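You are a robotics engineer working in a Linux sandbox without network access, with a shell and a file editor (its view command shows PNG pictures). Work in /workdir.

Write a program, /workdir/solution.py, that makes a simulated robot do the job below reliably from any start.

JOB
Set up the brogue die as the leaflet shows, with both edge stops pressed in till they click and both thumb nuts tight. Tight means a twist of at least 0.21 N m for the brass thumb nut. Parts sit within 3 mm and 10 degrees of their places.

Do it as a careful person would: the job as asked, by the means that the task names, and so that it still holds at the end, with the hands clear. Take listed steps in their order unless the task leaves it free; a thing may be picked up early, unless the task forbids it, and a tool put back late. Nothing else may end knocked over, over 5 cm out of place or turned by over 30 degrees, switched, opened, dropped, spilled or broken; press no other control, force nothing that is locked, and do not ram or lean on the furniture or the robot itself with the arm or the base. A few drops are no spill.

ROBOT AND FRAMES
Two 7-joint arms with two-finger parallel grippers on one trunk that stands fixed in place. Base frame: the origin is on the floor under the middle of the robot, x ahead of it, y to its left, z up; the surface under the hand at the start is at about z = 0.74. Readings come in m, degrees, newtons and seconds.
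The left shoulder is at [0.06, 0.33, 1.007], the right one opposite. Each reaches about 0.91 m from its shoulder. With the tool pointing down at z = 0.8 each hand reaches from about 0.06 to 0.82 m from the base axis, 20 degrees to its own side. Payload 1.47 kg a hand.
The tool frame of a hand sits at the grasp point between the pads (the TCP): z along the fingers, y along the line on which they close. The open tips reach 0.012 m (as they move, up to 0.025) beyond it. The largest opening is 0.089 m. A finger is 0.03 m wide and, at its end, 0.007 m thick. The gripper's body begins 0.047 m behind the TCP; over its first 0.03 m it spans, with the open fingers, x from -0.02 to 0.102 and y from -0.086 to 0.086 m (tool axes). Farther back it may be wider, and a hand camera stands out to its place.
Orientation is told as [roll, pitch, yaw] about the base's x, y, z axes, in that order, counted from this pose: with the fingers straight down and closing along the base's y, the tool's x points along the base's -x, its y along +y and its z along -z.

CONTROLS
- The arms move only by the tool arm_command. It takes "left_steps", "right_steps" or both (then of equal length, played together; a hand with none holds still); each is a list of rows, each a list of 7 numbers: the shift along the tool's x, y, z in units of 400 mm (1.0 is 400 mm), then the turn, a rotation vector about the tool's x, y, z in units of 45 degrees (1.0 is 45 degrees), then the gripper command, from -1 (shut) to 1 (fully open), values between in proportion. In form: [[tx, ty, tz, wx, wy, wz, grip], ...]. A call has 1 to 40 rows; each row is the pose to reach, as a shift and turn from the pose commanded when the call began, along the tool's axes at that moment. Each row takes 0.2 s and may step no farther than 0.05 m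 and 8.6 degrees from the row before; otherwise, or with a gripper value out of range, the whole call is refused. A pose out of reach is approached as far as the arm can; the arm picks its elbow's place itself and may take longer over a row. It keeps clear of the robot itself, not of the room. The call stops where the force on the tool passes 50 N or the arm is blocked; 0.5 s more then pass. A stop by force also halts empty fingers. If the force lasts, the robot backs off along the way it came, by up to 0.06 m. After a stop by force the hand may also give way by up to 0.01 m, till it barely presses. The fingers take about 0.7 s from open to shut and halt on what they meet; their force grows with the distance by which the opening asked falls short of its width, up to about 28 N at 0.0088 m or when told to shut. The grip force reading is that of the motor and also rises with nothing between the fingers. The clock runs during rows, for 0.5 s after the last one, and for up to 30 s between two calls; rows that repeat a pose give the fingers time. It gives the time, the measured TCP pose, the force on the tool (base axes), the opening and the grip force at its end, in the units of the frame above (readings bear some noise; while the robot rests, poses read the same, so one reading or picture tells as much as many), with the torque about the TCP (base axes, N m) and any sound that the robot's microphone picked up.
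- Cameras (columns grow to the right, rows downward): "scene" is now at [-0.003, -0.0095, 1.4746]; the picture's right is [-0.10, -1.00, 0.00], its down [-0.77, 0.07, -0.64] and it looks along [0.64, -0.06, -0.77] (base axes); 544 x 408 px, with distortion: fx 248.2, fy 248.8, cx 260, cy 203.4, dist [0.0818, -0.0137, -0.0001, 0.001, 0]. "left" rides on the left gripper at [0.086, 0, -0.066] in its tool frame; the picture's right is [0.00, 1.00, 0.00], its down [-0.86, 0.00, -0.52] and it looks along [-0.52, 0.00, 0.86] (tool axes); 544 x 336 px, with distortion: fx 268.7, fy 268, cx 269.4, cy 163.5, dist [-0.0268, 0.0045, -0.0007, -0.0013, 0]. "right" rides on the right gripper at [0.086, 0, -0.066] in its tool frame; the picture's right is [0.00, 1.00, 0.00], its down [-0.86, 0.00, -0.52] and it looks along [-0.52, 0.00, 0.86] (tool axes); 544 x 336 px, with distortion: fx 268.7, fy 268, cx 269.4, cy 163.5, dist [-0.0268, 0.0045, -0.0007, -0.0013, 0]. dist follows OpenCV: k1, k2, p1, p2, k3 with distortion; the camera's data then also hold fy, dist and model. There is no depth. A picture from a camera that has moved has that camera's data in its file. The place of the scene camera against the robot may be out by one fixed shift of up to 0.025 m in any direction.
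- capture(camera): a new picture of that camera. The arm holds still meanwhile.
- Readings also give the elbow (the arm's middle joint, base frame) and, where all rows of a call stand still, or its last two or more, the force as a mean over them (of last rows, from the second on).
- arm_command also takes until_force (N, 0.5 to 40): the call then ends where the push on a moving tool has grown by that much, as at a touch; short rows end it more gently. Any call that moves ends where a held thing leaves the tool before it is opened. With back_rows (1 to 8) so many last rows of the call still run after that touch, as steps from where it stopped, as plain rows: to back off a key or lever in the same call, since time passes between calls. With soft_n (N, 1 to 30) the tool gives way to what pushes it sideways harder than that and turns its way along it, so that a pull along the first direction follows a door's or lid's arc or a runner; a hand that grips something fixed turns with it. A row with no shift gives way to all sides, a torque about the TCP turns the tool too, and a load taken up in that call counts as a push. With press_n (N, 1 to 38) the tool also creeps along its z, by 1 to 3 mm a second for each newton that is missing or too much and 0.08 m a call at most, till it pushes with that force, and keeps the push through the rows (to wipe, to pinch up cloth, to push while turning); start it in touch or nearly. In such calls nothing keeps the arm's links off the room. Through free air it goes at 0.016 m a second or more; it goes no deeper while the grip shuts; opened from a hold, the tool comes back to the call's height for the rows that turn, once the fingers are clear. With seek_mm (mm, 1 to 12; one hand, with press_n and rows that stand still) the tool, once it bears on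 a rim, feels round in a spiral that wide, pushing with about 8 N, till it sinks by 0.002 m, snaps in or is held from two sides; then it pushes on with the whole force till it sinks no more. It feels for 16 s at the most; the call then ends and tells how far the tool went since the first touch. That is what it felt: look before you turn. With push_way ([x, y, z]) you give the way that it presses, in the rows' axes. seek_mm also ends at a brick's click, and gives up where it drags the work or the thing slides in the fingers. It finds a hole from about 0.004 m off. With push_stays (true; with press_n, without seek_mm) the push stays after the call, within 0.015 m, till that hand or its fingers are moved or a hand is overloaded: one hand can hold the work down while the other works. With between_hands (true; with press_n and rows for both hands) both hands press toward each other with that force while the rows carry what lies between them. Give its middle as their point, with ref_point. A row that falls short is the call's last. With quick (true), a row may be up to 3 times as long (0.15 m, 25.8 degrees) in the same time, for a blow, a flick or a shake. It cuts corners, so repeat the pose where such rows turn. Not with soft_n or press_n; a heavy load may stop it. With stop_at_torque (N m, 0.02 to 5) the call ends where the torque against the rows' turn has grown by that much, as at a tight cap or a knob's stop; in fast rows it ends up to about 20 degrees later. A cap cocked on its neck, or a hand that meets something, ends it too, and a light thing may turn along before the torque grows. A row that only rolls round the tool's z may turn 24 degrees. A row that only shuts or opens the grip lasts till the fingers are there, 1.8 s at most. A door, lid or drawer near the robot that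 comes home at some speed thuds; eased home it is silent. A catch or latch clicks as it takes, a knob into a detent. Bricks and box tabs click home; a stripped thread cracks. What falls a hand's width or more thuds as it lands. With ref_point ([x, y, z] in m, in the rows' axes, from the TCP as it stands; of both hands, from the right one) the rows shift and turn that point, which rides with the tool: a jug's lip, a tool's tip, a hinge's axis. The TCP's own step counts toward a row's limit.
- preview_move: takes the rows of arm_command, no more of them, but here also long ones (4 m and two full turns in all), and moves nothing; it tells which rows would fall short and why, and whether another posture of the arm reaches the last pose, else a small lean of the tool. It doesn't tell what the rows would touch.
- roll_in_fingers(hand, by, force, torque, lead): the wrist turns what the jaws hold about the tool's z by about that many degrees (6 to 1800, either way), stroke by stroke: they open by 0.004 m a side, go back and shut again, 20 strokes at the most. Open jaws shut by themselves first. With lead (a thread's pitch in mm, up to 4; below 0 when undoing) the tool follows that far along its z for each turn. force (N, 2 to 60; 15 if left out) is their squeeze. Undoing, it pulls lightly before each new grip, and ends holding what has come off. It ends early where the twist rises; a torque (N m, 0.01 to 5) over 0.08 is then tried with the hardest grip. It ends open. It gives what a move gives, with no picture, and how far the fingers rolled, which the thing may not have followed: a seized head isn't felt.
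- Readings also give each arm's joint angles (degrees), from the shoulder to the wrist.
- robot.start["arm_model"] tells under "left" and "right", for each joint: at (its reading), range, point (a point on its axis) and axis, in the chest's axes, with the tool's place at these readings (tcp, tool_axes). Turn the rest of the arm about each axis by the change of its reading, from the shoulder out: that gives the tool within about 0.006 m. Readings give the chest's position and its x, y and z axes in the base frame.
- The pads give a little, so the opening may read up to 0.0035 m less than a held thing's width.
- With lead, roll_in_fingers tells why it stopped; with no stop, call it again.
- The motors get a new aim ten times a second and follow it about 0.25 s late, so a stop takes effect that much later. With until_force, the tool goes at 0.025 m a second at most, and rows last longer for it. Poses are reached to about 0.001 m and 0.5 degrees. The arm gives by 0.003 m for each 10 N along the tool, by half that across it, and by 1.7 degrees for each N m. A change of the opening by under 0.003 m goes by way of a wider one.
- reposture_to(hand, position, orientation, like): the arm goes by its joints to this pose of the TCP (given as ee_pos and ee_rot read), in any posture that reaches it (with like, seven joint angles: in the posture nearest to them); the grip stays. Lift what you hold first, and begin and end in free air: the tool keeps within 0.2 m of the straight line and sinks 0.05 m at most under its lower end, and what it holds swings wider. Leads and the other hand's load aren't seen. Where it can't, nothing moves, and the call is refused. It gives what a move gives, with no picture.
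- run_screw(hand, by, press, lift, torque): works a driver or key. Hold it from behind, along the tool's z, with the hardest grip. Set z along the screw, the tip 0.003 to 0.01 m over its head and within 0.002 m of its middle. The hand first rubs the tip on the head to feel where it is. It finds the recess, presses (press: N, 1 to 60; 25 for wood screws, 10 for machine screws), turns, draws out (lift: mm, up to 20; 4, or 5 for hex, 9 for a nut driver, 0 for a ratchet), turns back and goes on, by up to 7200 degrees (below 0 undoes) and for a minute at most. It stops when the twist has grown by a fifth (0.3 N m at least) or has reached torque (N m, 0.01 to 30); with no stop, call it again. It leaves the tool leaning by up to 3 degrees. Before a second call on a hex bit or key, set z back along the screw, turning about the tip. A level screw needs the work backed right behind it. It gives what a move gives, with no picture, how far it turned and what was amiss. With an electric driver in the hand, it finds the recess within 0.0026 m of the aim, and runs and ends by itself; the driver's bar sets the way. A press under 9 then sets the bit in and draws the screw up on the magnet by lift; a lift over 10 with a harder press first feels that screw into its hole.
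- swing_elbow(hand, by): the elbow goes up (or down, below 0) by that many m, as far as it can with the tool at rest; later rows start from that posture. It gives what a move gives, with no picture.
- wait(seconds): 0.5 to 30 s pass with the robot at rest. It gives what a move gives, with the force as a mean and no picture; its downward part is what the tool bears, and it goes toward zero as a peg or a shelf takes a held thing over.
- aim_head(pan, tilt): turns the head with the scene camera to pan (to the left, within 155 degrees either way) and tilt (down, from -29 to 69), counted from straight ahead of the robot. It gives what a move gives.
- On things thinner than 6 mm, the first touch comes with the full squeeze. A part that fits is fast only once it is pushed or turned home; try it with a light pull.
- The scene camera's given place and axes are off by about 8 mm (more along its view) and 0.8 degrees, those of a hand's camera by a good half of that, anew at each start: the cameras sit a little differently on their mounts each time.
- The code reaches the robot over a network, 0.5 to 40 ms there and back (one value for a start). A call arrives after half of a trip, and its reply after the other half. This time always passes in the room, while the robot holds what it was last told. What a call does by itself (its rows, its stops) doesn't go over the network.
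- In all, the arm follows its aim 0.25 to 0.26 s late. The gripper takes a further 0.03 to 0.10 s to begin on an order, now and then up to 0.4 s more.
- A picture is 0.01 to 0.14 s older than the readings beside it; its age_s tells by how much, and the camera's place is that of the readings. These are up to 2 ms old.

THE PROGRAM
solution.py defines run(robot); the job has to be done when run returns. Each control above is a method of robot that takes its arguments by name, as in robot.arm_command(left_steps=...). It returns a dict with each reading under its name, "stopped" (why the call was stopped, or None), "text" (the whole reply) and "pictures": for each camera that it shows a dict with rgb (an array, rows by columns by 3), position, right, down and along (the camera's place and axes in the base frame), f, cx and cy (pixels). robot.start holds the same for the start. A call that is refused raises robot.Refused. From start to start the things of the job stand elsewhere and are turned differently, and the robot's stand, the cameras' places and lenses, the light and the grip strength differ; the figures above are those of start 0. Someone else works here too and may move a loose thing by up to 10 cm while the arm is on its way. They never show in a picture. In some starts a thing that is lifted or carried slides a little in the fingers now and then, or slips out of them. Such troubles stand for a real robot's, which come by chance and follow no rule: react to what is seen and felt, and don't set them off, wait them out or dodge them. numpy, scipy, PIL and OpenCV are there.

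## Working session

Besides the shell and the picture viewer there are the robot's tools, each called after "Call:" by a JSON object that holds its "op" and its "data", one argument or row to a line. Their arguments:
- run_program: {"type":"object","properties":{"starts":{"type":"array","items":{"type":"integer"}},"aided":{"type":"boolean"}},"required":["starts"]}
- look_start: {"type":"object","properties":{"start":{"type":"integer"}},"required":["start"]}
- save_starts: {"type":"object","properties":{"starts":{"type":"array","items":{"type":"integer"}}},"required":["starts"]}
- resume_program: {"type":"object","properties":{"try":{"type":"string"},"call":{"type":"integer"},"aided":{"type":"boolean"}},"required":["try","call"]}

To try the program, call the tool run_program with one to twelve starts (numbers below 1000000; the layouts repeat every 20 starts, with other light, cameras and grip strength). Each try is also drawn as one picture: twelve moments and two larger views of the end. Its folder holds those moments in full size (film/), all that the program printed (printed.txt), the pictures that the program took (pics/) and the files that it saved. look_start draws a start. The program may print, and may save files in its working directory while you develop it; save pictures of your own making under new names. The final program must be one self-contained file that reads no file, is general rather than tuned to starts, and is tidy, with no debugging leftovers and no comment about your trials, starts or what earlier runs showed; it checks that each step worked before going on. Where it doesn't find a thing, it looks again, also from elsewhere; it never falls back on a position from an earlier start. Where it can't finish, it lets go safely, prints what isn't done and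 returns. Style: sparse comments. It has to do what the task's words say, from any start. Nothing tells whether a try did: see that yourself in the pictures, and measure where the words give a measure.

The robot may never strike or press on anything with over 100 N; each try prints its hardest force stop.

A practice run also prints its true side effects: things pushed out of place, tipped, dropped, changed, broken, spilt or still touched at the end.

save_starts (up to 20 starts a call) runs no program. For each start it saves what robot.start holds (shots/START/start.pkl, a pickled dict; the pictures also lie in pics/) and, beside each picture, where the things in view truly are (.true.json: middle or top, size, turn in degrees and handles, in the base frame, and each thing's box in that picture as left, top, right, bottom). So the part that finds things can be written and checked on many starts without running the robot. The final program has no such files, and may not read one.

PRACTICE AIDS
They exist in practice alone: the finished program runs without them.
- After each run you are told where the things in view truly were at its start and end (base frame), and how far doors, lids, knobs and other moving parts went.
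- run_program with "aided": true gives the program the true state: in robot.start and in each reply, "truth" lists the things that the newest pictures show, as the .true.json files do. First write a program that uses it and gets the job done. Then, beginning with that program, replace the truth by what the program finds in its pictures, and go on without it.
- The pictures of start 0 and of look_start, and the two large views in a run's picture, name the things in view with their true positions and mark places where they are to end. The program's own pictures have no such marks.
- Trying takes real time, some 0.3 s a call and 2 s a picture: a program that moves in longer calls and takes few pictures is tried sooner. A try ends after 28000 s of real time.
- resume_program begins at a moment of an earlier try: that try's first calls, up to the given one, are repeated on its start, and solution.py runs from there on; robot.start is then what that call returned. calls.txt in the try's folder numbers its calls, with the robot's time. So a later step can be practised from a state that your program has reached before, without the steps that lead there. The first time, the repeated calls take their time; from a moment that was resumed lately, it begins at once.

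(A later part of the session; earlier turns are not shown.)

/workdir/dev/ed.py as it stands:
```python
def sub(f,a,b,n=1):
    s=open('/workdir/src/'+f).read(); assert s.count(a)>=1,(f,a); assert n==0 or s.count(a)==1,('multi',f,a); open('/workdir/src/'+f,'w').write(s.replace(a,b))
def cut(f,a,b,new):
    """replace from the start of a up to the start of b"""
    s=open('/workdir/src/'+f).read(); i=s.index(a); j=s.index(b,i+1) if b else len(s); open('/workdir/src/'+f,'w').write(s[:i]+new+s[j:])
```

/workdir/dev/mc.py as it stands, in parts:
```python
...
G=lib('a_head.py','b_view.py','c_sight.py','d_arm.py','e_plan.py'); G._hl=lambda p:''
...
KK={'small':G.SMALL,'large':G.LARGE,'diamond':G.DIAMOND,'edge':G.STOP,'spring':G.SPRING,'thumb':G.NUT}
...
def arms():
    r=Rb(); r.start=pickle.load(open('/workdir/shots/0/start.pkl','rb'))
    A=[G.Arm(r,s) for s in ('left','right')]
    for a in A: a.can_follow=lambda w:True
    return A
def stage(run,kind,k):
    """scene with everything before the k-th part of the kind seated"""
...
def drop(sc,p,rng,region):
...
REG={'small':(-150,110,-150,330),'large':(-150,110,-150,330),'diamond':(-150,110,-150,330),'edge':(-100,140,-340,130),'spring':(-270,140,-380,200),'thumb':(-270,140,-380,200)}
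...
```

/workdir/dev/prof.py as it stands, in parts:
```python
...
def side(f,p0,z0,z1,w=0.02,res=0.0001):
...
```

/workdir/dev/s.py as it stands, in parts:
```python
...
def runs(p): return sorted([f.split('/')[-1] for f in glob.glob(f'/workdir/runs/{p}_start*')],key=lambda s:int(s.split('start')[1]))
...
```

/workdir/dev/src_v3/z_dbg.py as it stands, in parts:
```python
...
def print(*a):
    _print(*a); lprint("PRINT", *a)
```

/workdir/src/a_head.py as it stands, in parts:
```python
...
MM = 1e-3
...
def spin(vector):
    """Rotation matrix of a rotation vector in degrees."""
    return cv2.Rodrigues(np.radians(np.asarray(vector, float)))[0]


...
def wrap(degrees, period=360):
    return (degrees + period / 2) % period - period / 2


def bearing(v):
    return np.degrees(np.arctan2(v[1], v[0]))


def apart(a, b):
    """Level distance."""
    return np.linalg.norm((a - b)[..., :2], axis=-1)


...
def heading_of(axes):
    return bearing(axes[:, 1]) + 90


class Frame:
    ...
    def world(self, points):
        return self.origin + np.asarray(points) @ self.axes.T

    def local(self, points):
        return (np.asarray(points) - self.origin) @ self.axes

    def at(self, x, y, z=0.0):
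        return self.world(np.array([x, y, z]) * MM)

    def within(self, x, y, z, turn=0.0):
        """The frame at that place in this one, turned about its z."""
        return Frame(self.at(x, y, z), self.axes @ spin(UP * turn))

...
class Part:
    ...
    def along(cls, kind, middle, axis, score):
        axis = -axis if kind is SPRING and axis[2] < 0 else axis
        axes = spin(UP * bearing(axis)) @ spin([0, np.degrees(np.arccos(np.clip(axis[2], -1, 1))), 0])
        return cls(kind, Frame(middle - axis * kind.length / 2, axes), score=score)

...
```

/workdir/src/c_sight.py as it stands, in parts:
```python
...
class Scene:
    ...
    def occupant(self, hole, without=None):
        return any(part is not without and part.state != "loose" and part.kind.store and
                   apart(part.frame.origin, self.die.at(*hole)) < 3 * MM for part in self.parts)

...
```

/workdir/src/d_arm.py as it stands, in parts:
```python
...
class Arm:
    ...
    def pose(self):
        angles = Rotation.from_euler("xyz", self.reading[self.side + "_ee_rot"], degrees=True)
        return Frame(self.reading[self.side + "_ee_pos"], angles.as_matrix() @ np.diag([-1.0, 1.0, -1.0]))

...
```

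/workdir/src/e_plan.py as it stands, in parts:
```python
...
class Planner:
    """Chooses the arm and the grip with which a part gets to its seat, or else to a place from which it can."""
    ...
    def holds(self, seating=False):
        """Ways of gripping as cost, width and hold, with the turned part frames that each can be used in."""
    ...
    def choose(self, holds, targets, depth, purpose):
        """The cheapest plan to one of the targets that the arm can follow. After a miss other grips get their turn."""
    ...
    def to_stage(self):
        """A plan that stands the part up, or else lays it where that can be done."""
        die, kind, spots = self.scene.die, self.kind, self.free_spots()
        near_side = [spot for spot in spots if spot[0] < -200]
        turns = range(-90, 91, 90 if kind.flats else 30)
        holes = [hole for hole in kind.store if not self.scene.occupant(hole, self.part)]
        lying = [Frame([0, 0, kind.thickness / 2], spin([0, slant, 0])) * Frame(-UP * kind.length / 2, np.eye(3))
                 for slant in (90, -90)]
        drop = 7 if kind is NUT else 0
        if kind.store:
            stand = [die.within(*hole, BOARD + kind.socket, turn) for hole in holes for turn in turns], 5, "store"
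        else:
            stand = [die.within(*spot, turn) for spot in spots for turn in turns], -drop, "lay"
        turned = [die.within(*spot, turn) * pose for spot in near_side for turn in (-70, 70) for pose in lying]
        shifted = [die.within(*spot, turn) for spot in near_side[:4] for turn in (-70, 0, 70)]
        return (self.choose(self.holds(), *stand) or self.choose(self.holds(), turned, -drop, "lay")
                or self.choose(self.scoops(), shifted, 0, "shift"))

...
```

```bash
cd /workdir; cat src/f_job.py src/d_arm.py
```

```text
class Job:
    def __init__(self, robot):
        self.arms = [Arm(robot, "left"), Arm(robot, "right")]
        self.arms[1].other, self.arms[0].other = self.arms
        self.scene = None
        self.done = []
        self.plate_moved = False

    def nearer(self, point):
        return min(self.arms, key=lambda arm: apart(arm.shoulder, point))

    def calibrate(self, arm):
        """Finds the die, and from several views of its holes the true place of the arm's camera."""
        for x, y, z in ((0.5, -0.04, 1.0), (0.52, 0.1 * arm.sign, 1.02), (0.52, -0.16 * arm.sign, 1.02),
                        (0.42, 0, 1.02), (0.6, 0, 0.98), (0.5, 0.28 * arm.sign, 1.02)):
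            views = [arm.look_from(Frame([x, y, z], tool(0, 32)), "survey")]
            die = find_pattern(views[0], DIE_PATTERN, BENCH_Z - BENCH * MM, False)
            if die is None:
                continue
            plate = find_pattern(views[0], PLATE_PATTERN, die.origin[2] - 4 * MM, True)
            facing = arm.facing(die.origin)
            for x, y, z, turn, lean in ((-30, 0, 100, 25, 40), (-40, 10, 100, -35, 35), (-110, 0, 100, -80, 10),
                                        (-130, 30, 100, 0, 10), (-110, 30, 100, 75, 15), (-110, 40, 100, 140, 0)):
                views.append(arm.look_from(Frame(die.at(x, arm.sign * y, z), tool(facing + arm.sign * turn, lean)), "cal"))
            solved = solve_mount(views, [die, plate][:1 + bool(plate)], [(DIE_PATTERN, False), (PLATE_PATTERN, True)][:1 + bool(plate)])
            if solved:
                arm.mount, (die, *_) = solved
                arm.wood = wood_colour(views, die)
                return die
        raise Failed("the die was not found")

    def lookouts(self, near):
        """Pictures that cover the bench between them, those nearest to `near` first."""
        places = [self.scene.die.at(x, y, 0) for x in (10, -150) for y in (250, 80, -90, -260)]
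        for place in sorted(places, key=lambda point: apart(point, near)):
            yield self.nearer(place).look_from(Frame(place + [-0.07, 0, 0.21], tool(0, 35)), "scan")

    def survey(self):
        """Notes what stands in the rack and the holder, and where the loose parts lie."""
        scene, die = self.scene, self.scene.die
        views = list(self.lookouts(die.at(0, 1000)))
        scene.parts += find_plate(scene, sorted(views, key=lambda view: apart(view.position, die.at(-120, 0)))[:2])
        for kind in (SMALL, LARGE, DIAMOND, STOP):
            finders = [Finder(scene, kind, [view]) for view in views]
            for hole in kind.store:
                part = Part(kind, die.within(*hole, BOARD), "stored")
                part.score = max(finder.score(part) for finder in finders)
                dbg("stored", _p(part))
                if part.score > SEEN / 2:
                    scene.parts.append(part)
        for kind in (SPRING, NUT):
            found = [part for view in views for part in Finder(scene, kind, [view]).find(die.origin, 1)]
            for part in sorted(found, key=lambda part: -part.score):
                known = scene.of(kind)
                if all(apart(part.middle, other.middle) > 20 * MM for other in known):
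                    dbg("survey", _p(part))
                    if part.score > SEEN and len(known) < len(kind.seats):
                        scene.parts.append(part)
        scene.note_clutter(views)

    def examine(self, kind, near, without):
        """The likeliest part at or close to `near`, measured in two close pictures."""
        for _ in range(2):
            arm = self.nearer(near)
            facing = arm.facing(near)
            views = []
            for side in (-1, 1):
                pose = Frame([*near[:2], max(near[2] + 0.1, CRUISE_Z + 0.04)], tool(facing, 35))
                pose = pose.moved(spin(UP * facing) @ [-55, side * 55, 0])
                pose = pose.moved(unit(pose.axes[:, 2] * [1, 1, 0]) * min(0, 0.61 - arm.stretch(pose)) / MM)
                views.append(arm.look_from(pose, "near"))
            found = (find_plate(self.scene, views) if kind is PLATE
                     else Finder(self.scene, kind, views, without).find(near, 0.13))
            dbg("examine", *[_p(p) for p in found[:3]])
            found.sort(key=lambda part: 1.5 * apart(part.middle, near) - part.score)
            part = next((part for part in found if part.state != "seated"
                         or part.score > SEEN / 2 and self.is_seated(self.nearer(part.middle), part)), None)
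            if part is None or part.state == "seated" or part.score < 0.7 * SEEN or apart(part.middle, near) < 35 * MM:
                break
            near = part.middle
        return part

    def sightings(self, kind, last):
        """What is seen where a part was `last` known to be, and then all over the bench."""
        near, tried = last.middle if last else self.scene.die.origin, []
        if last:
            yield self.examine(kind, near, last)
        for view in self.lookouts(near):
            guesses = (find_plate(self.scene, [view]) if kind is PLATE
                       else Finder(self.scene, kind, [view], last).find(near, 1))
            dbg("search", *[_p(p) for p in guesses[:3]])
            for guess in guesses[:2]:
                if guess.score > 0.8 * SEEN and all(apart(guess.middle, point) > 25 * MM for point in tried):
                    tried.append(guess.middle)
                    yield self.examine(kind, guess.middle, last)

    def locate(self, kind, last):
        """Replaces what was known of a loose part by what is seen now."""
        best = None
        for part in filter(None, self.sightings(kind, last)):
            best = part if best is None or part.state == "seated" or part.score > best.score else best
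            if best.state == "seated" or best.score > SEEN:
                break
        if best is None or best.score < SEEN / 2:
            raise Failed(f"a {kind.name} was not found")
        self.scene.parts = [part for part in self.scene.parts if part is not last] + [best]
        return best

    def sees(self, view, part):
        if part.kind is PLATE:
            top = part.frame.within(0, 0, PLATE.length / MM, 90)
            points, pixels = measure_holes(view, top, PLATE_PATTERN)
            dbg("sees plate holes", np.linalg.norm(view.pixels(top.world(points)) - pixels, axis=1).round(1))
            return (np.linalg.norm(view.pixels(top.world(points)) - pixels, axis=1) < 4).sum() >= 8
        score = Finder(self.scene, part.kind, [view], part).score(part)
        dbg("sees", _p(part), "%.2f" % score)
        return score > SEEN / 2

    def view_of(self, arm, part):
        """A slanting picture of a part in the die."""
        die = self.scene.die
        x, y, z = die.local(part.middle) / MM
        pose = Frame(die.at(x - 125, y + arm.sign * 40, max(90, z + 65)), tool(die.yaw - arm.sign * 90, 30))
        return arm.look_from(pose, "check")

    @staticmethod
    def press_home(arm, stop):
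        """Presses on an edge stop's top with the shut fingers; True if it clicks or is all the way in."""
        pose = stop.frame * hold_on(-UP, STOP.leans[0], STOP.length / MM, 0, 0)
        arm.grip(0)
        arm.travel(pose.raised(12), 1.0)
        arm.clicked = False
        arm.lower(22, 25)
        home = arm.clicked or abs(arm.pose.origin[2] - pose.origin[2]) < 2 * MM
        dbg("press", arm.clicked, (arm.pose.origin[2] - pose.origin[2]) / MM)
        arm.move(pose.raised(30), 8)
        return home

    def is_seated(self, arm, part):
        if part.kind is STOP:
            return self.press_home(arm, part)
        if part.kind is PLATE:
            seen = self.examine(PLATE, part.middle, part)
            return seen is not None and seen.tilt < 1.5 and np.linalg.norm(seen.middle - part.middle) < 3 * MM
        return self.sees(self.view_of(arm, part), part)

    def take(self, plan):
        arm, part, pose = plan.arm, plan.part, plan.spun * plan.hold
        way = 35 * unit(pose.axes[:, 1] * pose.axes[2, 1] - UP)
        arm.opening = plan.opening
        arm.travel(pose.moved(-way), 1.0)
        part.state = "loose"
        exempt = part.kind.store or self.scene.doubt(part) or part.kind is PLATE and not part.stands
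        if not exempt and not self.sees(arm.look("hover"), part):
            raise Mishap("it is no longer where it was")
        if not arm.push(way) and arm.pose.origin[2] > pose.origin[2] + 2.5 * MM:
            arm.move(pose.moved(-way), 8)
            raise Mishap("something is in the fingers' way")
        foot = arm.pose.local(plan.spun.origin) * [1, 0, 1]
        arm.grip(0)
        least = 0 if plan.purpose == "shift" else plan.width - 4.5 * MM
        if not max(2.5 * MM, least) < arm.width < plan.width + 2.5 * MM:
            arm.release(plan.opening)
            raise Mishap("the fingers did not shut on it")
        arm.load = foot
        if not arm.push(6 * UP, 12):
            arm.release(plan.opening)
            raise Mishap("it is stuck")

    def insert(self, plan, entry):
        """Leads the held part into its hole or onto its stud; True if it went in."""
        arm, kind = plan.arm, plan.part.kind
        snag = min(kind.snag, plan.depth - 2)

        def sunk():
            return (entry.origin[2] - arm.pose.origin[2]) / MM

        arm.clicked = False
        arm.settle(entry.raised(25), 1.5, 0.4 if kind is PLATE else 1.0)
        if arm.lower(22):
            arm.settle(entry.raised(3), 0.6)
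            arm.lower(3 + plan.depth + (3 if kind is PLATE else 0))
        for reach in (4, 7):
            if sunk() > snag:
                break
            if arm.seek(reach) and kind not in (SPRING, PLATE) or arm.clicked:
                return True
            if sunk() < snag:
                arm.move(Frame([*entry.origin[:2], arm.aim.origin[2] + 4 * MM], entry.axes), 8)
                arm.lower(4 + plan.depth - sunk())
        if kind is SPRING and sunk() > plan.depth + 3:
            arm.lower(plan.depth - sunk())
        return sunk() > 0.6 * snag

    def put(self, plan):
        arm, part = plan.arm, plan.part
        axes = plan.target.axes @ plan.hold.axes
        entry = Frame(plan.target.origin - axes @ arm.load, axes)
        arm.travel(entry.raised(25))
        if plan.purpose in ("lay", "shift"):
            arm.lower(35, 4)
        elif not self.insert(plan, entry):
            raise Mishap("it did not go in")
        elif plan.purpose == "seat" and part.kind is STOP and not arm.clicked:
            arm.lower(10, 15)
        part.frame = plan.target
        arm.release(plan.width + release_gap(part.kind))

    def recover(self, plan):
        """Puts back what is still held; what fell is noted as lying under the hand."""
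        arm, part = plan.arm, plan.part
        part.state = "loose"
        if arm.load is not None:
            with suppress(Mishap):
                if arm.width > 2.5 * MM:
                    arm.travel((plan.spun * plan.hold).raised(25), 1.0)
                    arm.lower(35, 4)
            x, y, _ = self.scene.die.local(arm.pose.world(arm.load)) / MM
            part.frame = self.scene.die.within(x, y, BOARD)
            arm.release(plan.opening)

    def carry(self, plan, seat=None):
        """Carries out the plan, and makes sure that a part that was to be seated is."""
        arm, part = plan.arm, plan.part
        try:
            self.take(plan)
            self.put(plan)
        except Mishap as mishap:
            print(f"{part.kind.name}: {mishap}; looking again")
            self.scene.misses.append(Part(part.kind, part.frame))
            self.recover(plan)
            return
        if plan.purpose == "seat":
            part.frame = self.scene.home(part.kind, seat)
            if part.kind is STOP and arm.clicked or self.is_seated(arm, part):
                part.state = "seated"
            else:
                print(f"{part.kind.name}: it is not home; looking again")

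    def shove(self, plan):
        arm, part = plan.arm, plan.part
        self.scene.misses.append(Part(part.kind, part.frame))
        arm.grip(0)
        arm.travel(plan.start.raised(35), 1.0)
        if arm.lower(35, 5) or arm.pose.origin[2] < plan.start.origin[2] + 2.5 * MM:
            arm.push(plan.shift, 6)
            part.frame = part.frame.moved((arm.pose.origin - plan.start.origin) * [1, 1, 0] / MM)
        arm.move(arm.aim.raised(35), 8)

    def uncover(self, kind):
        """Lays the plate aside, as a part may have rolled under it; False if that cannot help."""
        if self.plate_moved or kind in (PLATE, NUT):
            return False
        self.plate_moved = True
        plate = self.locate(PLATE, next(iter(self.scene.of(PLATE)), None))
        plan = Planner(self.scene, self.arms, plate).plate_aside()
        if plan:
            self.carry(plan)
            self.locate(PLATE, plate)
        return bool(plan)

    def advance(self, part):
        """Takes the part a step nearer to its seat."""
        scene = self.scene
        beside_plate = any(plate.covers(part.middle, 25 * MM) for plate in scene.of(PLATE))
        if part.kind in PUNCHES and beside_plate and scene.doubt(part) and self.uncover(part.kind):
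            return
        seat = min(scene.free_seats(part.kind), key=lambda seat: apart(scene.die.at(*seat), part.middle) > 5 * MM)
        dbg("PART", _p(part), seat)
        plan = Planner(scene, self.arms, part).plan(seat)
        if isinstance(plan, Shove):
            dbg("shove", plan.arm.side, _hl(plan.start), np.round(scene.die.local(plan.start.origin) / MM), np.round(plan.shift))
            self.shove(plan)
        elif plan:
            self.carry(plan, seat)
        else:
            raise Failed(f"a {part.kind.name} lies where it cannot be gripped")

    def install(self, kind):
        """Fills all seats of the kind, keeping to one part till that is seated."""
        scene, part = self.scene, None
        for _ in range(len(kind.seats) + SPARE_TRIES):
            if not scene.free_seats(kind):
                return
            if part is None or part.state == "seated":
                part = next(iter(sorted(scene.of(kind, "loose"), key=lambda part: part.middle[1])
                                 + scene.of(kind, "stored")), None)
            try:
                if part is None or part.state == "loose":
                    part = self.locate(kind, part)
                if part.state != "seated":
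                    self.advance(part)
            except Mishap as mishap:
                print(f"{kind.name}: {mishap}; looking again")
            except Failed:
                if not self.uncover(kind):
                    raise
        if scene.free_seats(kind):
            raise Failed(f"a {kind.name} could not be put in its place")

    def tighten(self, nut):
        """Runs the nut down with the hand upright over it; True if it took the full twist at the plate."""
        die, arm = self.scene.die, self.nearer(nut.middle)
        rise = 4 + tip_reach(NUT.thickness)
        pose = Frame(nut.frame.origin, tool(arm.facing(nut.middle))).raised(rise)
        lowest = die.at(0, 0, PLATE_TOP + rise - 1)[2]
        arm.opening = NUT.thickness + 10 * MM
        arm.travel(pose.raised(20), 0.7)
        tight = False
        for _ in range(6 if arm.lower(20) else 0):
            tight = arm.wring(TWIST) or arm.wring(LEAST_TWIST)
            if tight or arm.width < NUT.thickness / 2:
                break
            arm.roll(900)
            arm.move(Frame([*pose.origin[:2], max(arm.aim.origin[2], lowest)], pose.axes))
        arm.release(NUT.thickness + 10 * MM)
        x, y, _ = die.local(nut.middle) / MM
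        nut.frame = die.within(x, y, PLATE_TOP)
        finder = Finder(self.scene, NUT, [self.view_of(arm, nut)], nut)
        down, up = (finder.score(Part(NUT, die.within(x, y, z))) for z in (PLATE_TOP, THREAD_START))
        dbg("nut down %.2f up %.2f" % (down, up), tight)
        return tight and down > max(up, SEEN / 2)

    def tighten_nuts(self):
        """Both in turn, and the first once more as the second may have eased it."""
        for _ in range(3):
            self.install(NUT)
            first, second = self.scene.of(NUT, "seated")
            with suppress(Mishap):
                slack = next((nut for nut in (first, second, first) if not self.tighten(nut)), None)
                if slack is None:
                    return
                slack.state = "loose"
        raise Failed("a thumb nut did not come tight")

    def work(self):
        for arm in self.arms:
            arm.unfold()
            arm.park()
        right, left = (self.calibrate(arm) for arm in reversed(self.arms))
        self.scene = Scene(left.moved((right.origin - left.origin) / MM / 2, UP * wrap(right.yaw - left.yaw) / 2))
        self.survey()
        for kind in LEAFLET_ORDER:
            self.install(kind)
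            self.done.append(kind)
        self.tighten_nuts()


def run(robot):
    robot = Counted(robot)
    job = _job[0] = Job(robot)
    try:
        job.work()
        print("The die is set up: punches in, edge stops clicked, plate on its springs, thumb nuts tight.")
    except (Failed, Mishap, robot.Refused) as trouble:
        left = [kind.name for kind in LEAFLET_ORDER if kind not in job.done] + ["tightening the thumb nuts"]
        print(f"Stopped: {trouble}. Not done: {', '.join(left)}.")
    for arm in job.arms:
        arm.opening = OPEN
        with suppress(Mishap):
            arm.park()
@lru_cache(maxsize=None)
def hand_points(opening):
    """Points that fill the fingers, and the rest of the hand, in the tool frame."""
    def fill(boxes, step):
        points = np.concatenate([list(product(*[np.linspace(a, b, int(np.ceil((b - a) / step)) + 1) for a, b in box]))
                                 for box in boxes])
        return np.r_[points, points * [1, -1, 1]] * MM

    y, z = opening / MM / 2, tip_reach(opening)
    fingers = [((-PAD_HALF, PAD_HALF), (y, y + 6.5), (z - 38, z)), ((-8, 8), (y + 6.5, y + 12.5), (z - 38, z - 7))]
    rest = [((-8, 8), (y + 6, y + 22), (-47, z - 30)), ((-8, 8), (y + 6, 55 + y / 2), (-47, -30)),
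            ((-20, 20), (0, 60 + y / 2), (-77, -47)), ((20, 102), (0, 20), (-87, -47)),
            ((-42, 42), (0, 30), (-287, -77)), ((-25, 25), (30, 55), (-287, -77))]
    wrist = [spokes(24) * radius - 247 * UP for radius in (60, 90, 122)]
    return fill(fingers, 3.5), np.r_[fill(rest, 12), np.concatenate(wrist) * MM]


class Arm:
    """One arm, moved in the base frame. `aim` is the pose last commanded, from which rows count."""

    def __init__(self, robot, side):
        self.robot, self.side, self.reading = robot, side, robot.start
        self.sign = 1 if side == "left" else -1
        chest = np.array(robot.start["chest axes"]).T
        self.shoulder = robot.start["chest position"] + chest @ robot.start["arm_model"][side]["point"][0]
        self.rest = Frame(self.shoulder + [0.34, self.sign * 0.08, 0.06], tool(0))
        self.camera = self.pose.local(robot.start["pictures"][side]["position"])
        self.mount, self.wood = np.zeros(6), None
        self.aim, self.opening = self.pose, OPEN
        self.load = None  # the held part's foot in the tool frame
        self.clicked = False
        self.other = None

    @property
    def pose(self):
        angles = Rotation.from_euler("xyz", self.reading[self.side + "_ee_rot"], degrees=True)
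        return Frame(self.reading[self.side + "_ee_pos"], angles.as_matrix() @ np.diag([-1.0, 1.0, -1.0]))

    @property
    def width(self):
        return self.reading[self.side + "_grip_width"]

    @property
    def joints(self):
        return np.array(self.reading[self.side + "_joint angles"])

    @property
    def parked(self):
        return np.linalg.norm(self.aim.origin - self.rest.origin) < 20 * MM

    @property
    def stopped(self):
        return self.reading["stopped"] or ""

    def facing(self, point):
        return bearing(point - self.shoulder)

    def stretch(self, pose):
        """Distance from the shoulder to the wrist's middle at this pose."""
        along = pose.axes[:, 2]
        offset = pose.origin - 0.247 * along - self.shoulder
        return np.hypot(offset @ along, np.linalg.norm(offset - (offset @ along) * along) - 0.076)

    def strain(self, pose):
        """How awkward the pose is for this arm; infinite where it is out of reach."""
        stretch, turn = self.stretch(pose), abs(wrap(heading_of(pose.axes) - self.facing(pose.origin)))
        across = -self.sign * pose.origin[1]
        if not 0.25 < stretch < 0.634 or turn > 150 or across > 0.29:
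            return np.inf
        return 25 * ramp(stretch, 0.58, 0.634) + 15 * ramp(stretch, 0.38, 0.25) + 30 * ramp(across, 0, 0.29) + turn / 10

    def rows(self, poses):
        """The poses as rows that count from the aim."""
        grip = 2 * self.opening / OPEN - 1
        return {self.side + "_steps": np.array([[*self.aim.local(pose.origin) / 0.4,
                                                 *angle(self.aim.axes, pose.axes) / 45, grip] for pose in poses]).tolist()}

    def play(self, poses, **options):
        """Runs through the poses; False if the arm was stopped or fell short."""
        for first in range(0, len(poses), 40):
            start, chunk = self.aim, poses[first:first + 40]
            self.reading = self.robot.arm_command(**self.rows(chunk), **options)
            self.aim = chunk[-1]
            trace(self, len(chunk), options)
            self.clicked |= bool(re.search(r"heard.*(snap|click)", self.reading["text"]))
            short = "out of reach" in self.reading["text"]
            if "row's line" in self.stopped:
                way = unit(self.aim.origin - start.origin)
                self.aim = Frame(start.origin + way * (way @ (self.pose.origin - start.origin)), self.aim.axes)
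            elif self.stopped or short or "seek_mm" in options:
                self.aim = self.pose
            if self.load is not None and (self.width < 2.5 * MM or "left the tool" in self.stopped):
                raise Mishap("it slipped out of the fingers")
            if self.stopped or short:
                return False
        return True

    def line(self, start, goal, step=45, turn_step=8):
        """Poses from start to goal that turn the way round which the last joint allows."""
        begin, end = (self.facing(p.origin) + wrap(heading_of(p.axes) - self.facing(p.origin)) for p in (start, goal))
        rest = angle(start.axes, spin(UP * (begin - end)) @ goal.axes)
        turn = np.linalg.norm(start.axes @ rest + UP * (end - begin))
        count = int(max(np.linalg.norm(goal.origin - start.origin) / (step * MM), turn / turn_step)) + 1
        return [Frame(start.origin + (goal.origin - start.origin) * t,
                      spin(UP * (end - begin) * t) @ start.axes @ spin(rest * t))
                for t in np.arange(1, count + 1) / count]

    def move(self, goal, step=45):
        """Goes straight to the goal and comes to rest there."""
        return self.play(self.line(self.aim, goal, step) + [goal] * 2)

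    def push(self, shift, force=8):
        """Goes slowly by that many mm; False if it met something."""
        return self.play(self.line(self.aim, self.aim.moved(shift), 4), until_force=force)

    def lower(self, mm, force=8):
        return self.push(-UP * mm, force)

    def overhead(self, pose, load):
        """The pose, high enough for the hand and its load to pass over everything on the bench."""
        drop = max(32 * MM, 0 if load is None else np.linalg.norm(load) + 3 * MM)
        high = pose.raised(max(0, CRUISE_Z + drop - pose.origin[2]) / MM)
        inward = unit((self.shoulder - pose.origin) * [1, 1, 0])
        return high.moved(inward * np.clip(self.stretch(high) - 0.63, 0, 0.02) / MM)

    def miss(self, goal):
        """How far the load's foot, or else the TCP, is from where it would be at the goal, mm."""
        point = np.zeros(3) if self.load is None else self.load
        return np.linalg.norm(self.pose.world(point) - goal.world(point)) / MM

    def settle(self, goal, tolerance, slant=1.0):
        """Takes out what the arm fell short of the goal."""
        if np.linalg.norm(angle(self.pose.axes, goal.axes)) > slant:
            self.aim = self.pose
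        elif self.miss(goal) > tolerance:
            point = np.zeros(3) if self.load is None else self.load
            self.aim = Frame(self.pose.world(point) - self.aim.axes @ point, self.aim.axes)
        else:
            return
        self.move(goal)

    def travel(self, goal, tolerance=3.0):
        """Goes up, across and down to the goal, the other arm out of the way."""
        if goal is not self.rest:
            self.other.park()
        if self.load is None:
            self.ease()
        for attempt in range(3):
            if attempt:
                self.unfold()
            up, over = self.overhead(self.aim, self.load), self.overhead(goal, self.load)
            poses = []
            for start, end, step in ((self.aim, up, 20), (up, over, 45), (over, goal, 20)):
                if np.linalg.norm(end.origin - start.origin) > 0.1 * MM or not np.allclose(start.axes, end.axes):
                    poses += self.line(start, end, step) + [end]
            if self.play(poses + [goal] * 2):
                self.settle(goal, tolerance)
                if self.miss(goal) < 5:
                    return
        raise Mishap("the arm did not get there")

    def can_follow(self, waypoints):
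        self.other.park()
        self.ease()
        poses = [pose for a, b in zip([self.aim] + waypoints, waypoints) for pose in self.line(a, b, 200, 50)]
        try:
            text = self.robot.preview_move(**self.rows(poses))["text"]
            if "every row" not in text: dbg("preview", text[:200].replace("\n", " "))
            return "every row is in reach" in text
        except self.robot.Refused:
            return True

    def grip(self, opening):
        self.opening = min(opening, OPEN)
        self.play([self.aim] * 2)

    def release(self, opening):
        """Lets go and draws the fingers straight up."""
        self.load = None
        self.grip(opening)
        self.move(self.aim.raised(32), 8)

    def seek(self, mm):
        """Feels round for the hole or stud under the load; True if the load came to be held by it."""
        self.play([self.aim] * 2, press_n=8, seek_mm=mm, push_way=(-UP @ self.aim.axes).tolist())
        return "held from two sides" in self.stopped

    def turn(self, degrees, step, **options):
        """Turns the hand about its own axis, the way a nut tightens."""
        angles = np.linspace(0, degrees, int(abs(degrees) / step) + 2)[1:]
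        self.play([self.aim.within(0, 0, 0, turn) for turn in angles], **options)

    def roll(self, degrees):
        """Runs a nut down its thread, and brings the wrist back to the middle of its range."""
        self.reading = self.robot.roll_in_fingers(hand=self.side, by=degrees, torque=TWIST, lead=PITCH)
        self.aim, self.opening = self.pose, self.width
        trace(self, 0, {})
        self.turn(self.sign * self.joints[6], 15)

    def wring(self, twist):
        """Turns a nut slowly with the hardest grip; True if it took that twist."""
        self.grip(0)
        self.turn(14, 0.4, stop_at_torque=twist)
        return "torque grew" in self.stopped

    def look(self, name=""):
        picture = self.robot.capture(camera=self.side)["pictures"][self.side]
        keep(self, name, picture)
        return View(picture, self.pose, self.camera, self.mount, self.width, self.wood)

    def look_from(self, pose, name=""):
        """A picture from the pose, or from as near to it as the arm gets."""
        self.opening = OPEN
        with suppress(Mishap):
            self.travel(pose)
        return self.look(name)

    def park(self):
        if not self.parked:
            self.travel(self.rest)

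    def unfold(self):
        """Takes the posture in which the elbow stays up and the last joint is mid-range."""
        self.move(self.overhead(self.aim, self.load), 20)
        front = Frame(self.shoulder + [0.39, 0, 0.02], tool(0))
        for axes in (self.aim.axes, tool(0, 70)):
            self.move(Frame(self.shoulder + [0.42, 0, 0.04], axes))
            with suppress(self.robot.Refused):
                self.reading = self.robot.reposture_to(hand=self.side, position=front.origin.tolist(),
                                                       orientation=[0.0, 0.0, 180.0], like=[0, 5, 0, 110, 0, 70, 0])
                self.aim = front
                trace(self, -1, {})
                return
        self.move(front)

    def ease(self):
        """Unfolds the arm where its joints have wound up."""
        if np.any(np.abs(self.joints[2::2]) > (60, 85, 125)):
            self.unfold()
```

```bash
cd /workdir; cat dev/mc.py; cat src/z_dbg.py src/z_end.py; cat dev/build.sh; ps aux | grep python | head
```

```text
from s import *
import time
G=lib('a_head.py','b_view.py','c_sight.py','d_arm.py','e_plan.py'); G._hl=lambda p:''
K={k.name:k for k in G.LEAFLET_ORDER}
KK={'small':G.SMALL,'large':G.LARGE,'diamond':G.DIAMOND,'edge':G.STOP,'spring':G.SPRING,'thumb':G.NUT}
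class Rb: pass
def arms():
    r=Rb(); r.start=pickle.load(open('/workdir/shots/0/start.pkl','rb'))
    A=[G.Arm(r,s) for s in ('left','right')]
    for a in A: a.can_follow=lambda w:True
    return A
def stage(run,kind,k):
    """scene with everything before the k-th part of the kind seated"""
    d=next(pics(run,'check')); sc=G.Scene(G.Frame(*d['die'])); sc.parts=[G.Part(K[n],G.Frame(o,a),s) for n,o,a,s in d['parts']]
    sc.parts=[p for p in sc.parts if not p.kind.store]
    for q in (G.SMALL,G.LARGE,G.DIAMOND,G.STOP): sc.parts+=[G.Part(q,sc.die.within(*h,G.BOARD),'stored') for h in q.store]
    for q in G.LEAFLET_ORDER:
        for i,(p,s) in enumerate(zip(sc.of(q),q.seats)):
            if q is kind and i==k: return sc,p,s
            p.frame=sc.home(q,s); p.state='seated'
            if q is G.NUT: pass
def drop(sc,p,rng,region):
    kind=p.kind; g=sc.ground(p); o=sc.obstacles(p)
    while True:
        x,y=rng.uniform(*region[:2]),rng.uniform(*region[2:]); z=-g.gaps(sc.die.at(x,y,0))
        ax=G.spin(G.UP*rng.uniform(0,360))[:,0]; h=kind.thickness/2
        if kind is G.NUT: ax=G.UP*rng.choice([1,-1]); h=kind.length/2
        q=G.Part.along(kind,sc.die.at(x,y,z)+G.UP*h,ax,1)
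        R=q.rings(); R=np.concatenate([np.linspace(a,b,8) for a,b in zip(R,R[1:])]).reshape(-1,3)
        if o.gaps(R).min()>-.5 and np.ptp(g.gaps(R*[1,1,0]))<.5: p.frame=q.frame; p.state='loose'; return x,y,G.bearing(ax),ax[2]
REG={'small':(-150,110,-150,330),'large':(-150,110,-150,330),'diamond':(-150,110,-150,330),'edge':(-100,140,-340,130),'spring':(-270,140,-380,200),'thumb':(-270,140,-380,200)}
if __name__=='__main__':
    A=arms(); N=int(sys.argv[1])
    for name in sys.argv[2:]:
        kind=KK[name]; rng=np.random.default_rng(1); res={}; bad=[]; t0=time.time()
        for i in range(N):
            run=rng.choice(runs('016')); sc,p,seat=stage(run,kind,rng.integers(len(kind.seats))); w=drop(sc,p,rng,REG[name])
            r=''
            for _ in range(5):
                plan=G.Planner(sc,A,p).plan(seat)
                if isinstance(plan,G.Shove): r+='p'; p.frame=p.frame.moved(plan.shift-4*G.unit(plan.shift)); continue
                r+='X' if not plan else {'seat':'S','store':'R','shift':'>','lay':'u' if abs(plan.target.axes[2,2])>.5 else '_'}[plan.purpose]
                if r[-1] in 'XSR': break
                if r[-1]=='>':
                    ax=plan.target.axes@plan.spun.axes.T@p.frame.axes[:,2]; p.frame=G.Part.along(kind,plan.target.origin+G.UP*(p.middle-plan.spun.origin)[2],ax,1).frame
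                else: p.frame=G.Part.along(kind,plan.target.world(G.UP*kind.length/2),plan.target.axes[:,2],1).frame
            plan=r[-1] in 'SR'
            res[r]=res.get(r,0)+1
            if not plan: bad.append('%s:%d,%d,%d'%(run[9:],*w[:3])+('v' if w[3]<-.5 else ''))
        print(name,res,'%.1fs'%((time.time()-t0)/N),*bad,flush=True)
import pickle, time
_n = [0]
_calls = [0]
_truth = [None]
_job = [None]
_log = open("log.txt", "w", buffering=1)
def lprint(*a): _log.write(" ".join(map(str, a)) + "\n")
def dbg(*a):
    lprint("  #", *a)
def _f(v, k=1): return ",".join("%.1f" % (x * k) for x in v)
def _p(part):
    D = _job[0].scene.die
    return "%s[%s tilt%.0f dir%.0f s%.2f %s]" % (part.kind.name.split()[0], _f(D.local(part.middle), 1e3), part.tilt, bearing(part.frame.axes[:, 2]), part.score, part.state)
def _hl(pose):
    return "h%.0f l%.0f" % (wrap(heading_of(pose.axes)), np.degrees(np.arctan2(pose.axes[2, 0], -pose.axes[2, 2])))
def trace(arm, n, options):
    r, s = arm.reading, arm.side
    extra = [l.replace("the force on the tool changed by as much as was asked; the commanded pose now lies on the row's line, as far along as the tool got", "touch").replace("; the commanded pose is now the measured one", " =").replace(" hand)", ")") for l in r["text"].split("\n") if not l.startswith(("left_", "right_", "time_s", "chest", "head", "left joints allow", "right joints allow"))]
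    lprint("   ", _calls[0], s[0], n, "t%.0f" % r["time_s"], "p", _f(arm.pose.origin, 1e3), _hl(arm.pose), "e", _f(arm.pose.origin - arm.aim.origin, 1e3), "a%.1f" % np.linalg.norm(angle(arm.pose.axes, arm.aim.axes)),
          "F", _f(r[s + "_wrist_force"]), "T%.2f" % r[s + "_ft_torque"][2], "w%.1f/%.1f" % (arm.width * 1e3, arm.opening * 1e3), "q" + ",".join("%.0f" % q for q in np.array(r[s + "_joint angles"])[[2, 4, 5, 6]]), " ".join("%s=%s" % (k[:5], v) for k, v in (options or {}).items() if k != "push_way"), extra or "")
def keep(arm, name, picture):
    _n[0] += 1
    lprint("    pic %03d" % _n[0], name)
    j = _job[0]
    die = j.scene and j.scene.die
    d = dict(truth=_truth[0], side=arm.side, mount=arm.mount, pose=(arm.pose.origin, arm.pose.axes), width=arm.width, camera=arm.camera, wood=arm.wood,
             die=die and (die.origin, die.axes), parts=[(p.kind.name, p.frame.origin, p.frame.axes, p.state) for p in (j.scene.parts if j.scene else [])])
    d["picture"] = dict(picture, rgb=cv2.imencode(".png", picture["rgb"])[1])
    pickle.dump(d, open("v%03d_%s.pkl" % (_n[0], name), "wb"))
class Counted:
    def __init__(s, r): s._r = r; s.start = r.start; s.Refused = r.Refused
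    def __getattr__(s, k):
        f = getattr(s._r, k)
        def g(**kw):
            r = f(**kw); _calls[0] += 1
            if k == "capture": _truth[0] = r.get("truth")
            return r
        return g

_print = print
def print(*a):
    _print(*a); lprint("PRINT", *a)


_run = run
def run(robot):
    import traceback
    try:
        _run(robot)
    except Exception as e:
        lprint(traceback.format_exc()); _print("CRASH", repr(e)[:200])
cd /workdir/src; cat "$@" > ../solution.py
agent     6849  0.0  0.0   4320  2640 ?        S    03:35   0:00 grep python
```

```bash
cat /tmp/bash_jobs.1000/31c1e11f78b4/stdout | tail -5; cd /workdir/dev; cat > t20.py <<'EOF'
from mc import *
A=arms()
G.dbg=lambda *a: print('   ',*a)
G._hl=lambda pose:"h%.0f l%.0f" % (G.wrap(G.heading_of(pose.axes)), np.degrees(np.arctan2(pose.axes[2, 0], -pose.axes[2, 2])))
for name,want in (('small',(-17,95)),('diamond',(59,312)),('diamond',(25,291))):
    kind=KK[name]; rng=np.random.default_rng(1)
    for i in range(25):
        run=rng.choice(runs('016')); sc,p,seat=stage(run,kind,rng.integers(len(kind.seats))); w=drop(sc,p,rng,REG[name])
        if (int(w[0]),int(w[1]))!=want: continue
        print(name,run,w,sc.die.origin,sc.die.yaw,[h for h in kind.store if not sc.occupant(h,p)])
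        for _ in range(3):
            plan=G.Planner(sc,A,p).plan(seat)
            p.frame=G.Part.along(kind,plan.target.world(G.UP*kind.length/2),plan.target.axes[:,2],1).frame
            print(' now',sc.die.local(p.middle)*1e3,G.bearing(p.frame.axes[:,2]))
EOF
python t20.py
```

```text
dia -10 140.6 180 [76.0, 0.0]>[0.0, -0.5, -0.9] lay 8s
dia -30 140.6 0 shift 2s
dia 5 154.4 180 [56.0, 0.0]>[0.0, -0.8, -0.6] lay 7s
dia -25 154.4 0 [76.0, 0.0]>[0.8, 0.0, -0.6] shift 6s
dia -60 154.4 0 [-86.0, 0.0]>[0.3, -0.0, -1.0] lay 9s
small 016_start28 (-17.531070804407562, 95.22666454393584, np.float64(-88.90912522721598), np.float64(0.0)) [ 0.68472843 -0.08017159  0.77562402] -0.03929107254846989 [(-95, 230), (-95, 318), (-40, 186), (-40, 274), (15, 230), (15, 274)]
    plan lay left cost 44 h-89 l0 -> h-70 l0 [-218.  103.  -32.] open 18.5 14 True
 now [-210.     80.    -31.75] -70.03929107254847
    plan lay left cost 8 h-70 l15 -> h-70 l15 [-218.  103.  -32.] open 18.5 249 True
 now [-210.     80.    -31.75] -70.03929107254847
    plan lay left cost 8 h-70 l15 -> h-70 l15 [-218.  103.  -32.] open 18.5 249 True
 now [-210.     80.    -31.75] -70.03929107254847
diamond 016_start28 (59.31425661770251, 312.56201896558605, np.float64(54.188938951623896), np.float64(0.0)) [ 0.68472843 -0.08017159  0.77562402] -0.03929107254846989 [(-95, 186), (-40, 318)]
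    plan lay left cost 35 h54 l30 -> h-70 l30 [-218.  103.  -31.] open 21.0 32 True
 now [-210.    80.   -30.5] -70.03929107254847
    plan lay left cost 8 h-70 l15 -> h-70 l15 [-218.  103.  -31.] open 21.0 249 True
 now [-210.    80.   -30.5] -70.03929107254847
    plan lay left cost 8 h-70 l15 -> h-70 l15 [-218.  103.  -31.] open 21.0 249 True
 now [-210.    80.   -30.5] -70.03929107254847
diamond 016_start38 (25.09957065976411, 291.1625374242348, np.float64(-62.3428813595804), np.float64(0.0)) [ 0.68509075 -0.12971912  0.77598657] -0.010998201635225299 [(-95, 186)]
    plan lay left cost 14 h-62 l15 -> h-70 l15 [-218.  183.  -31.] open 21.0 72 True
 now [-210.   160.   -30.5] -70.01099820163522
    plan lay left cost 8 h-70 l15 -> h-70 l15 [-218.  183.  -31.] open 21.0 252 True
 now [-210.   160.   -30.5] -70.01099820163522
    plan lay left cost 8 h-70 l15 -> h-70 l15 [-218.  183.  -31.] open 21.0 252 True
 now [-210.   160.   -30.5] -70.01099820163522
```

```bash
cd /workdir/dev; cat > t21.py <<'EOF'
from mc import *
A=arms()
kind=G.SMALL
sc,p,seat=stage('runs/016_start28' if not runs('016')[0].startswith('016') else '016_start28',kind,5)
die=sc.die
for spot in ((-210,80),(-210,160),(-210,0),(-250,80),(-250,160),(-250,0),(-250,240),(-210,240),(-250,-80)):
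  for turn in (-90,-70,-45,-20,20,45,70,90,110,135,-110,-135):
    p.frame=G.Part.along(kind,die.at(*spot,-31.75),G.spin(G.UP*turn)[:,0],1).frame; p.state='loose'
    P=G.Planner(sc,A,p)
    holes=[h for h in kind.store if not sc.occupant(h,p)]
    T=[die.within(*hole, G.BOARD + kind.socket, t) for hole in holes for t in range(-90,91,30)]
    plan=P.choose(P.holds(),T,5,'store')
    print(spot,turn,plan and plan.arm.side[0]+'%.0f'%G.wrap(G.heading_of((plan.spun*plan.hold).axes)),end=' | ') if turn==-90 else print(turn,plan and plan.arm.side[0]+'%.0f'%G.wrap(G.heading_of((plan.spun*plan.hold).axes)),end=' | ')
  print()
EOF
python t21.py
```

```text
(-210, 80) -90 l90 | -70 None | -45 None | -20 None | 20 l-160 | 45 l-135 | 70 l-110 | 90 l-90 | 110 l-70 | 135 l-45 | -110 l70 | -135 l45 | 
(-210, 160) -90 l90 | -70 l110 | -45 None | -20 None | 20 l-160 | 45 l-135 | 70 l-110 | 90 l-90 | 110 l-70 | 135 l-45 | -110 l70 | -135 l45 | 
(-210, 0) -90 None | -70 None | -45 None | -20 None | 20 l-160 | 45 l-135 | 70 l-110 | 90 l-90 | 110 l-70 | 135 l-45 | -110 r70 | -135 l45 | 
(-250, 80) -90 l90 | -70 r110 | -45 None | -20 None | 20 l-160 | 45 l-135 | 70 l-110 | 90 l-90 | 110 l-70 | 135 l-45 | -110 l70 | -135 l45 | 
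(-250, 160) -90 l90 | -70 l110 | -45 None | -20 None | 20 l-160 | 45 l-135 | 70 l-110 | 90 l-90 | 110 l-70 | 135 r-45 | -110 l70 | -135 l45 | 
(-250, 0) -90 r90 | -70 r110 | -45 None | -20 None | 20 l-160 | 45 l-135 | 70 l-110 | 90 l-90 | 110 l-70 | 135 l-45 | -110 r70 | -135 l45 | 
(-250, 240) -90 l90 | -70 l110 | -45 None | -20 None | 20 l-160 | 45 l-135 | 70 l-110 | 90 l-90 | 110 l-70 | 135 r-45 | -110 l70 | -135 l45 | 
(-210, 240) -90 l90 | -70 l110 | -45 None | -20 None | 20 l-160 | 45 l-135 | 70 l-110 | 90 l-90 | 110 l-70 | 135 None | -110 l70 | -135 l45 | 
(-250, -80) -90 r90 | -70 r110 | -45 None | -20 None | 20 l-160 | 45 l-135 | 70 l-110 | 90 l-90 | 110 l-70 | 135 l-45 | -110 r70 | -135 l45 | 
```

```bash
cd /workdir/dev; cat > e10.py <<'EOF'
from ed import *
sub('e_plan.py','near_side = [spot for spot in spots if spot[0] < -200]','near_side = [spot for spot in spots if spot[0] < -200 and apart(die.at(*spot), self.part.middle) > 40 * MM]')
sub('e_plan.py','for turn in (-70, 70) for pose in lying]','for turn in (-90, 90) for pose in lying]')
sub('e_plan.py','for turn in (-70, 0, 70)]','for turn in (-90, 0, 90)]')
EOF
python e10.py; (python mc.py 40 small large > mc1.txt 2>&1 &) ; timeout 570 python mc.py 40 diamond thumb; cat mc1.txt
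```

```text
diamond {'_R': 15, 'R': 13, '__R': 4, '____R': 1, '>R': 4, '>_R': 2, 'X': 1} 4.0s 28:59,-21,101
thumb {'_uS': 17, 'S': 20, '>_uS': 1, '__uS': 2} 5.4s
small {'_R': 16, '>R': 14, 'R': 7, '__R': 2, '>_R': 1} 5.1s
large {'_R': 20, 'R': 9, '>R': 10, '>_R': 1} 4.0s
```

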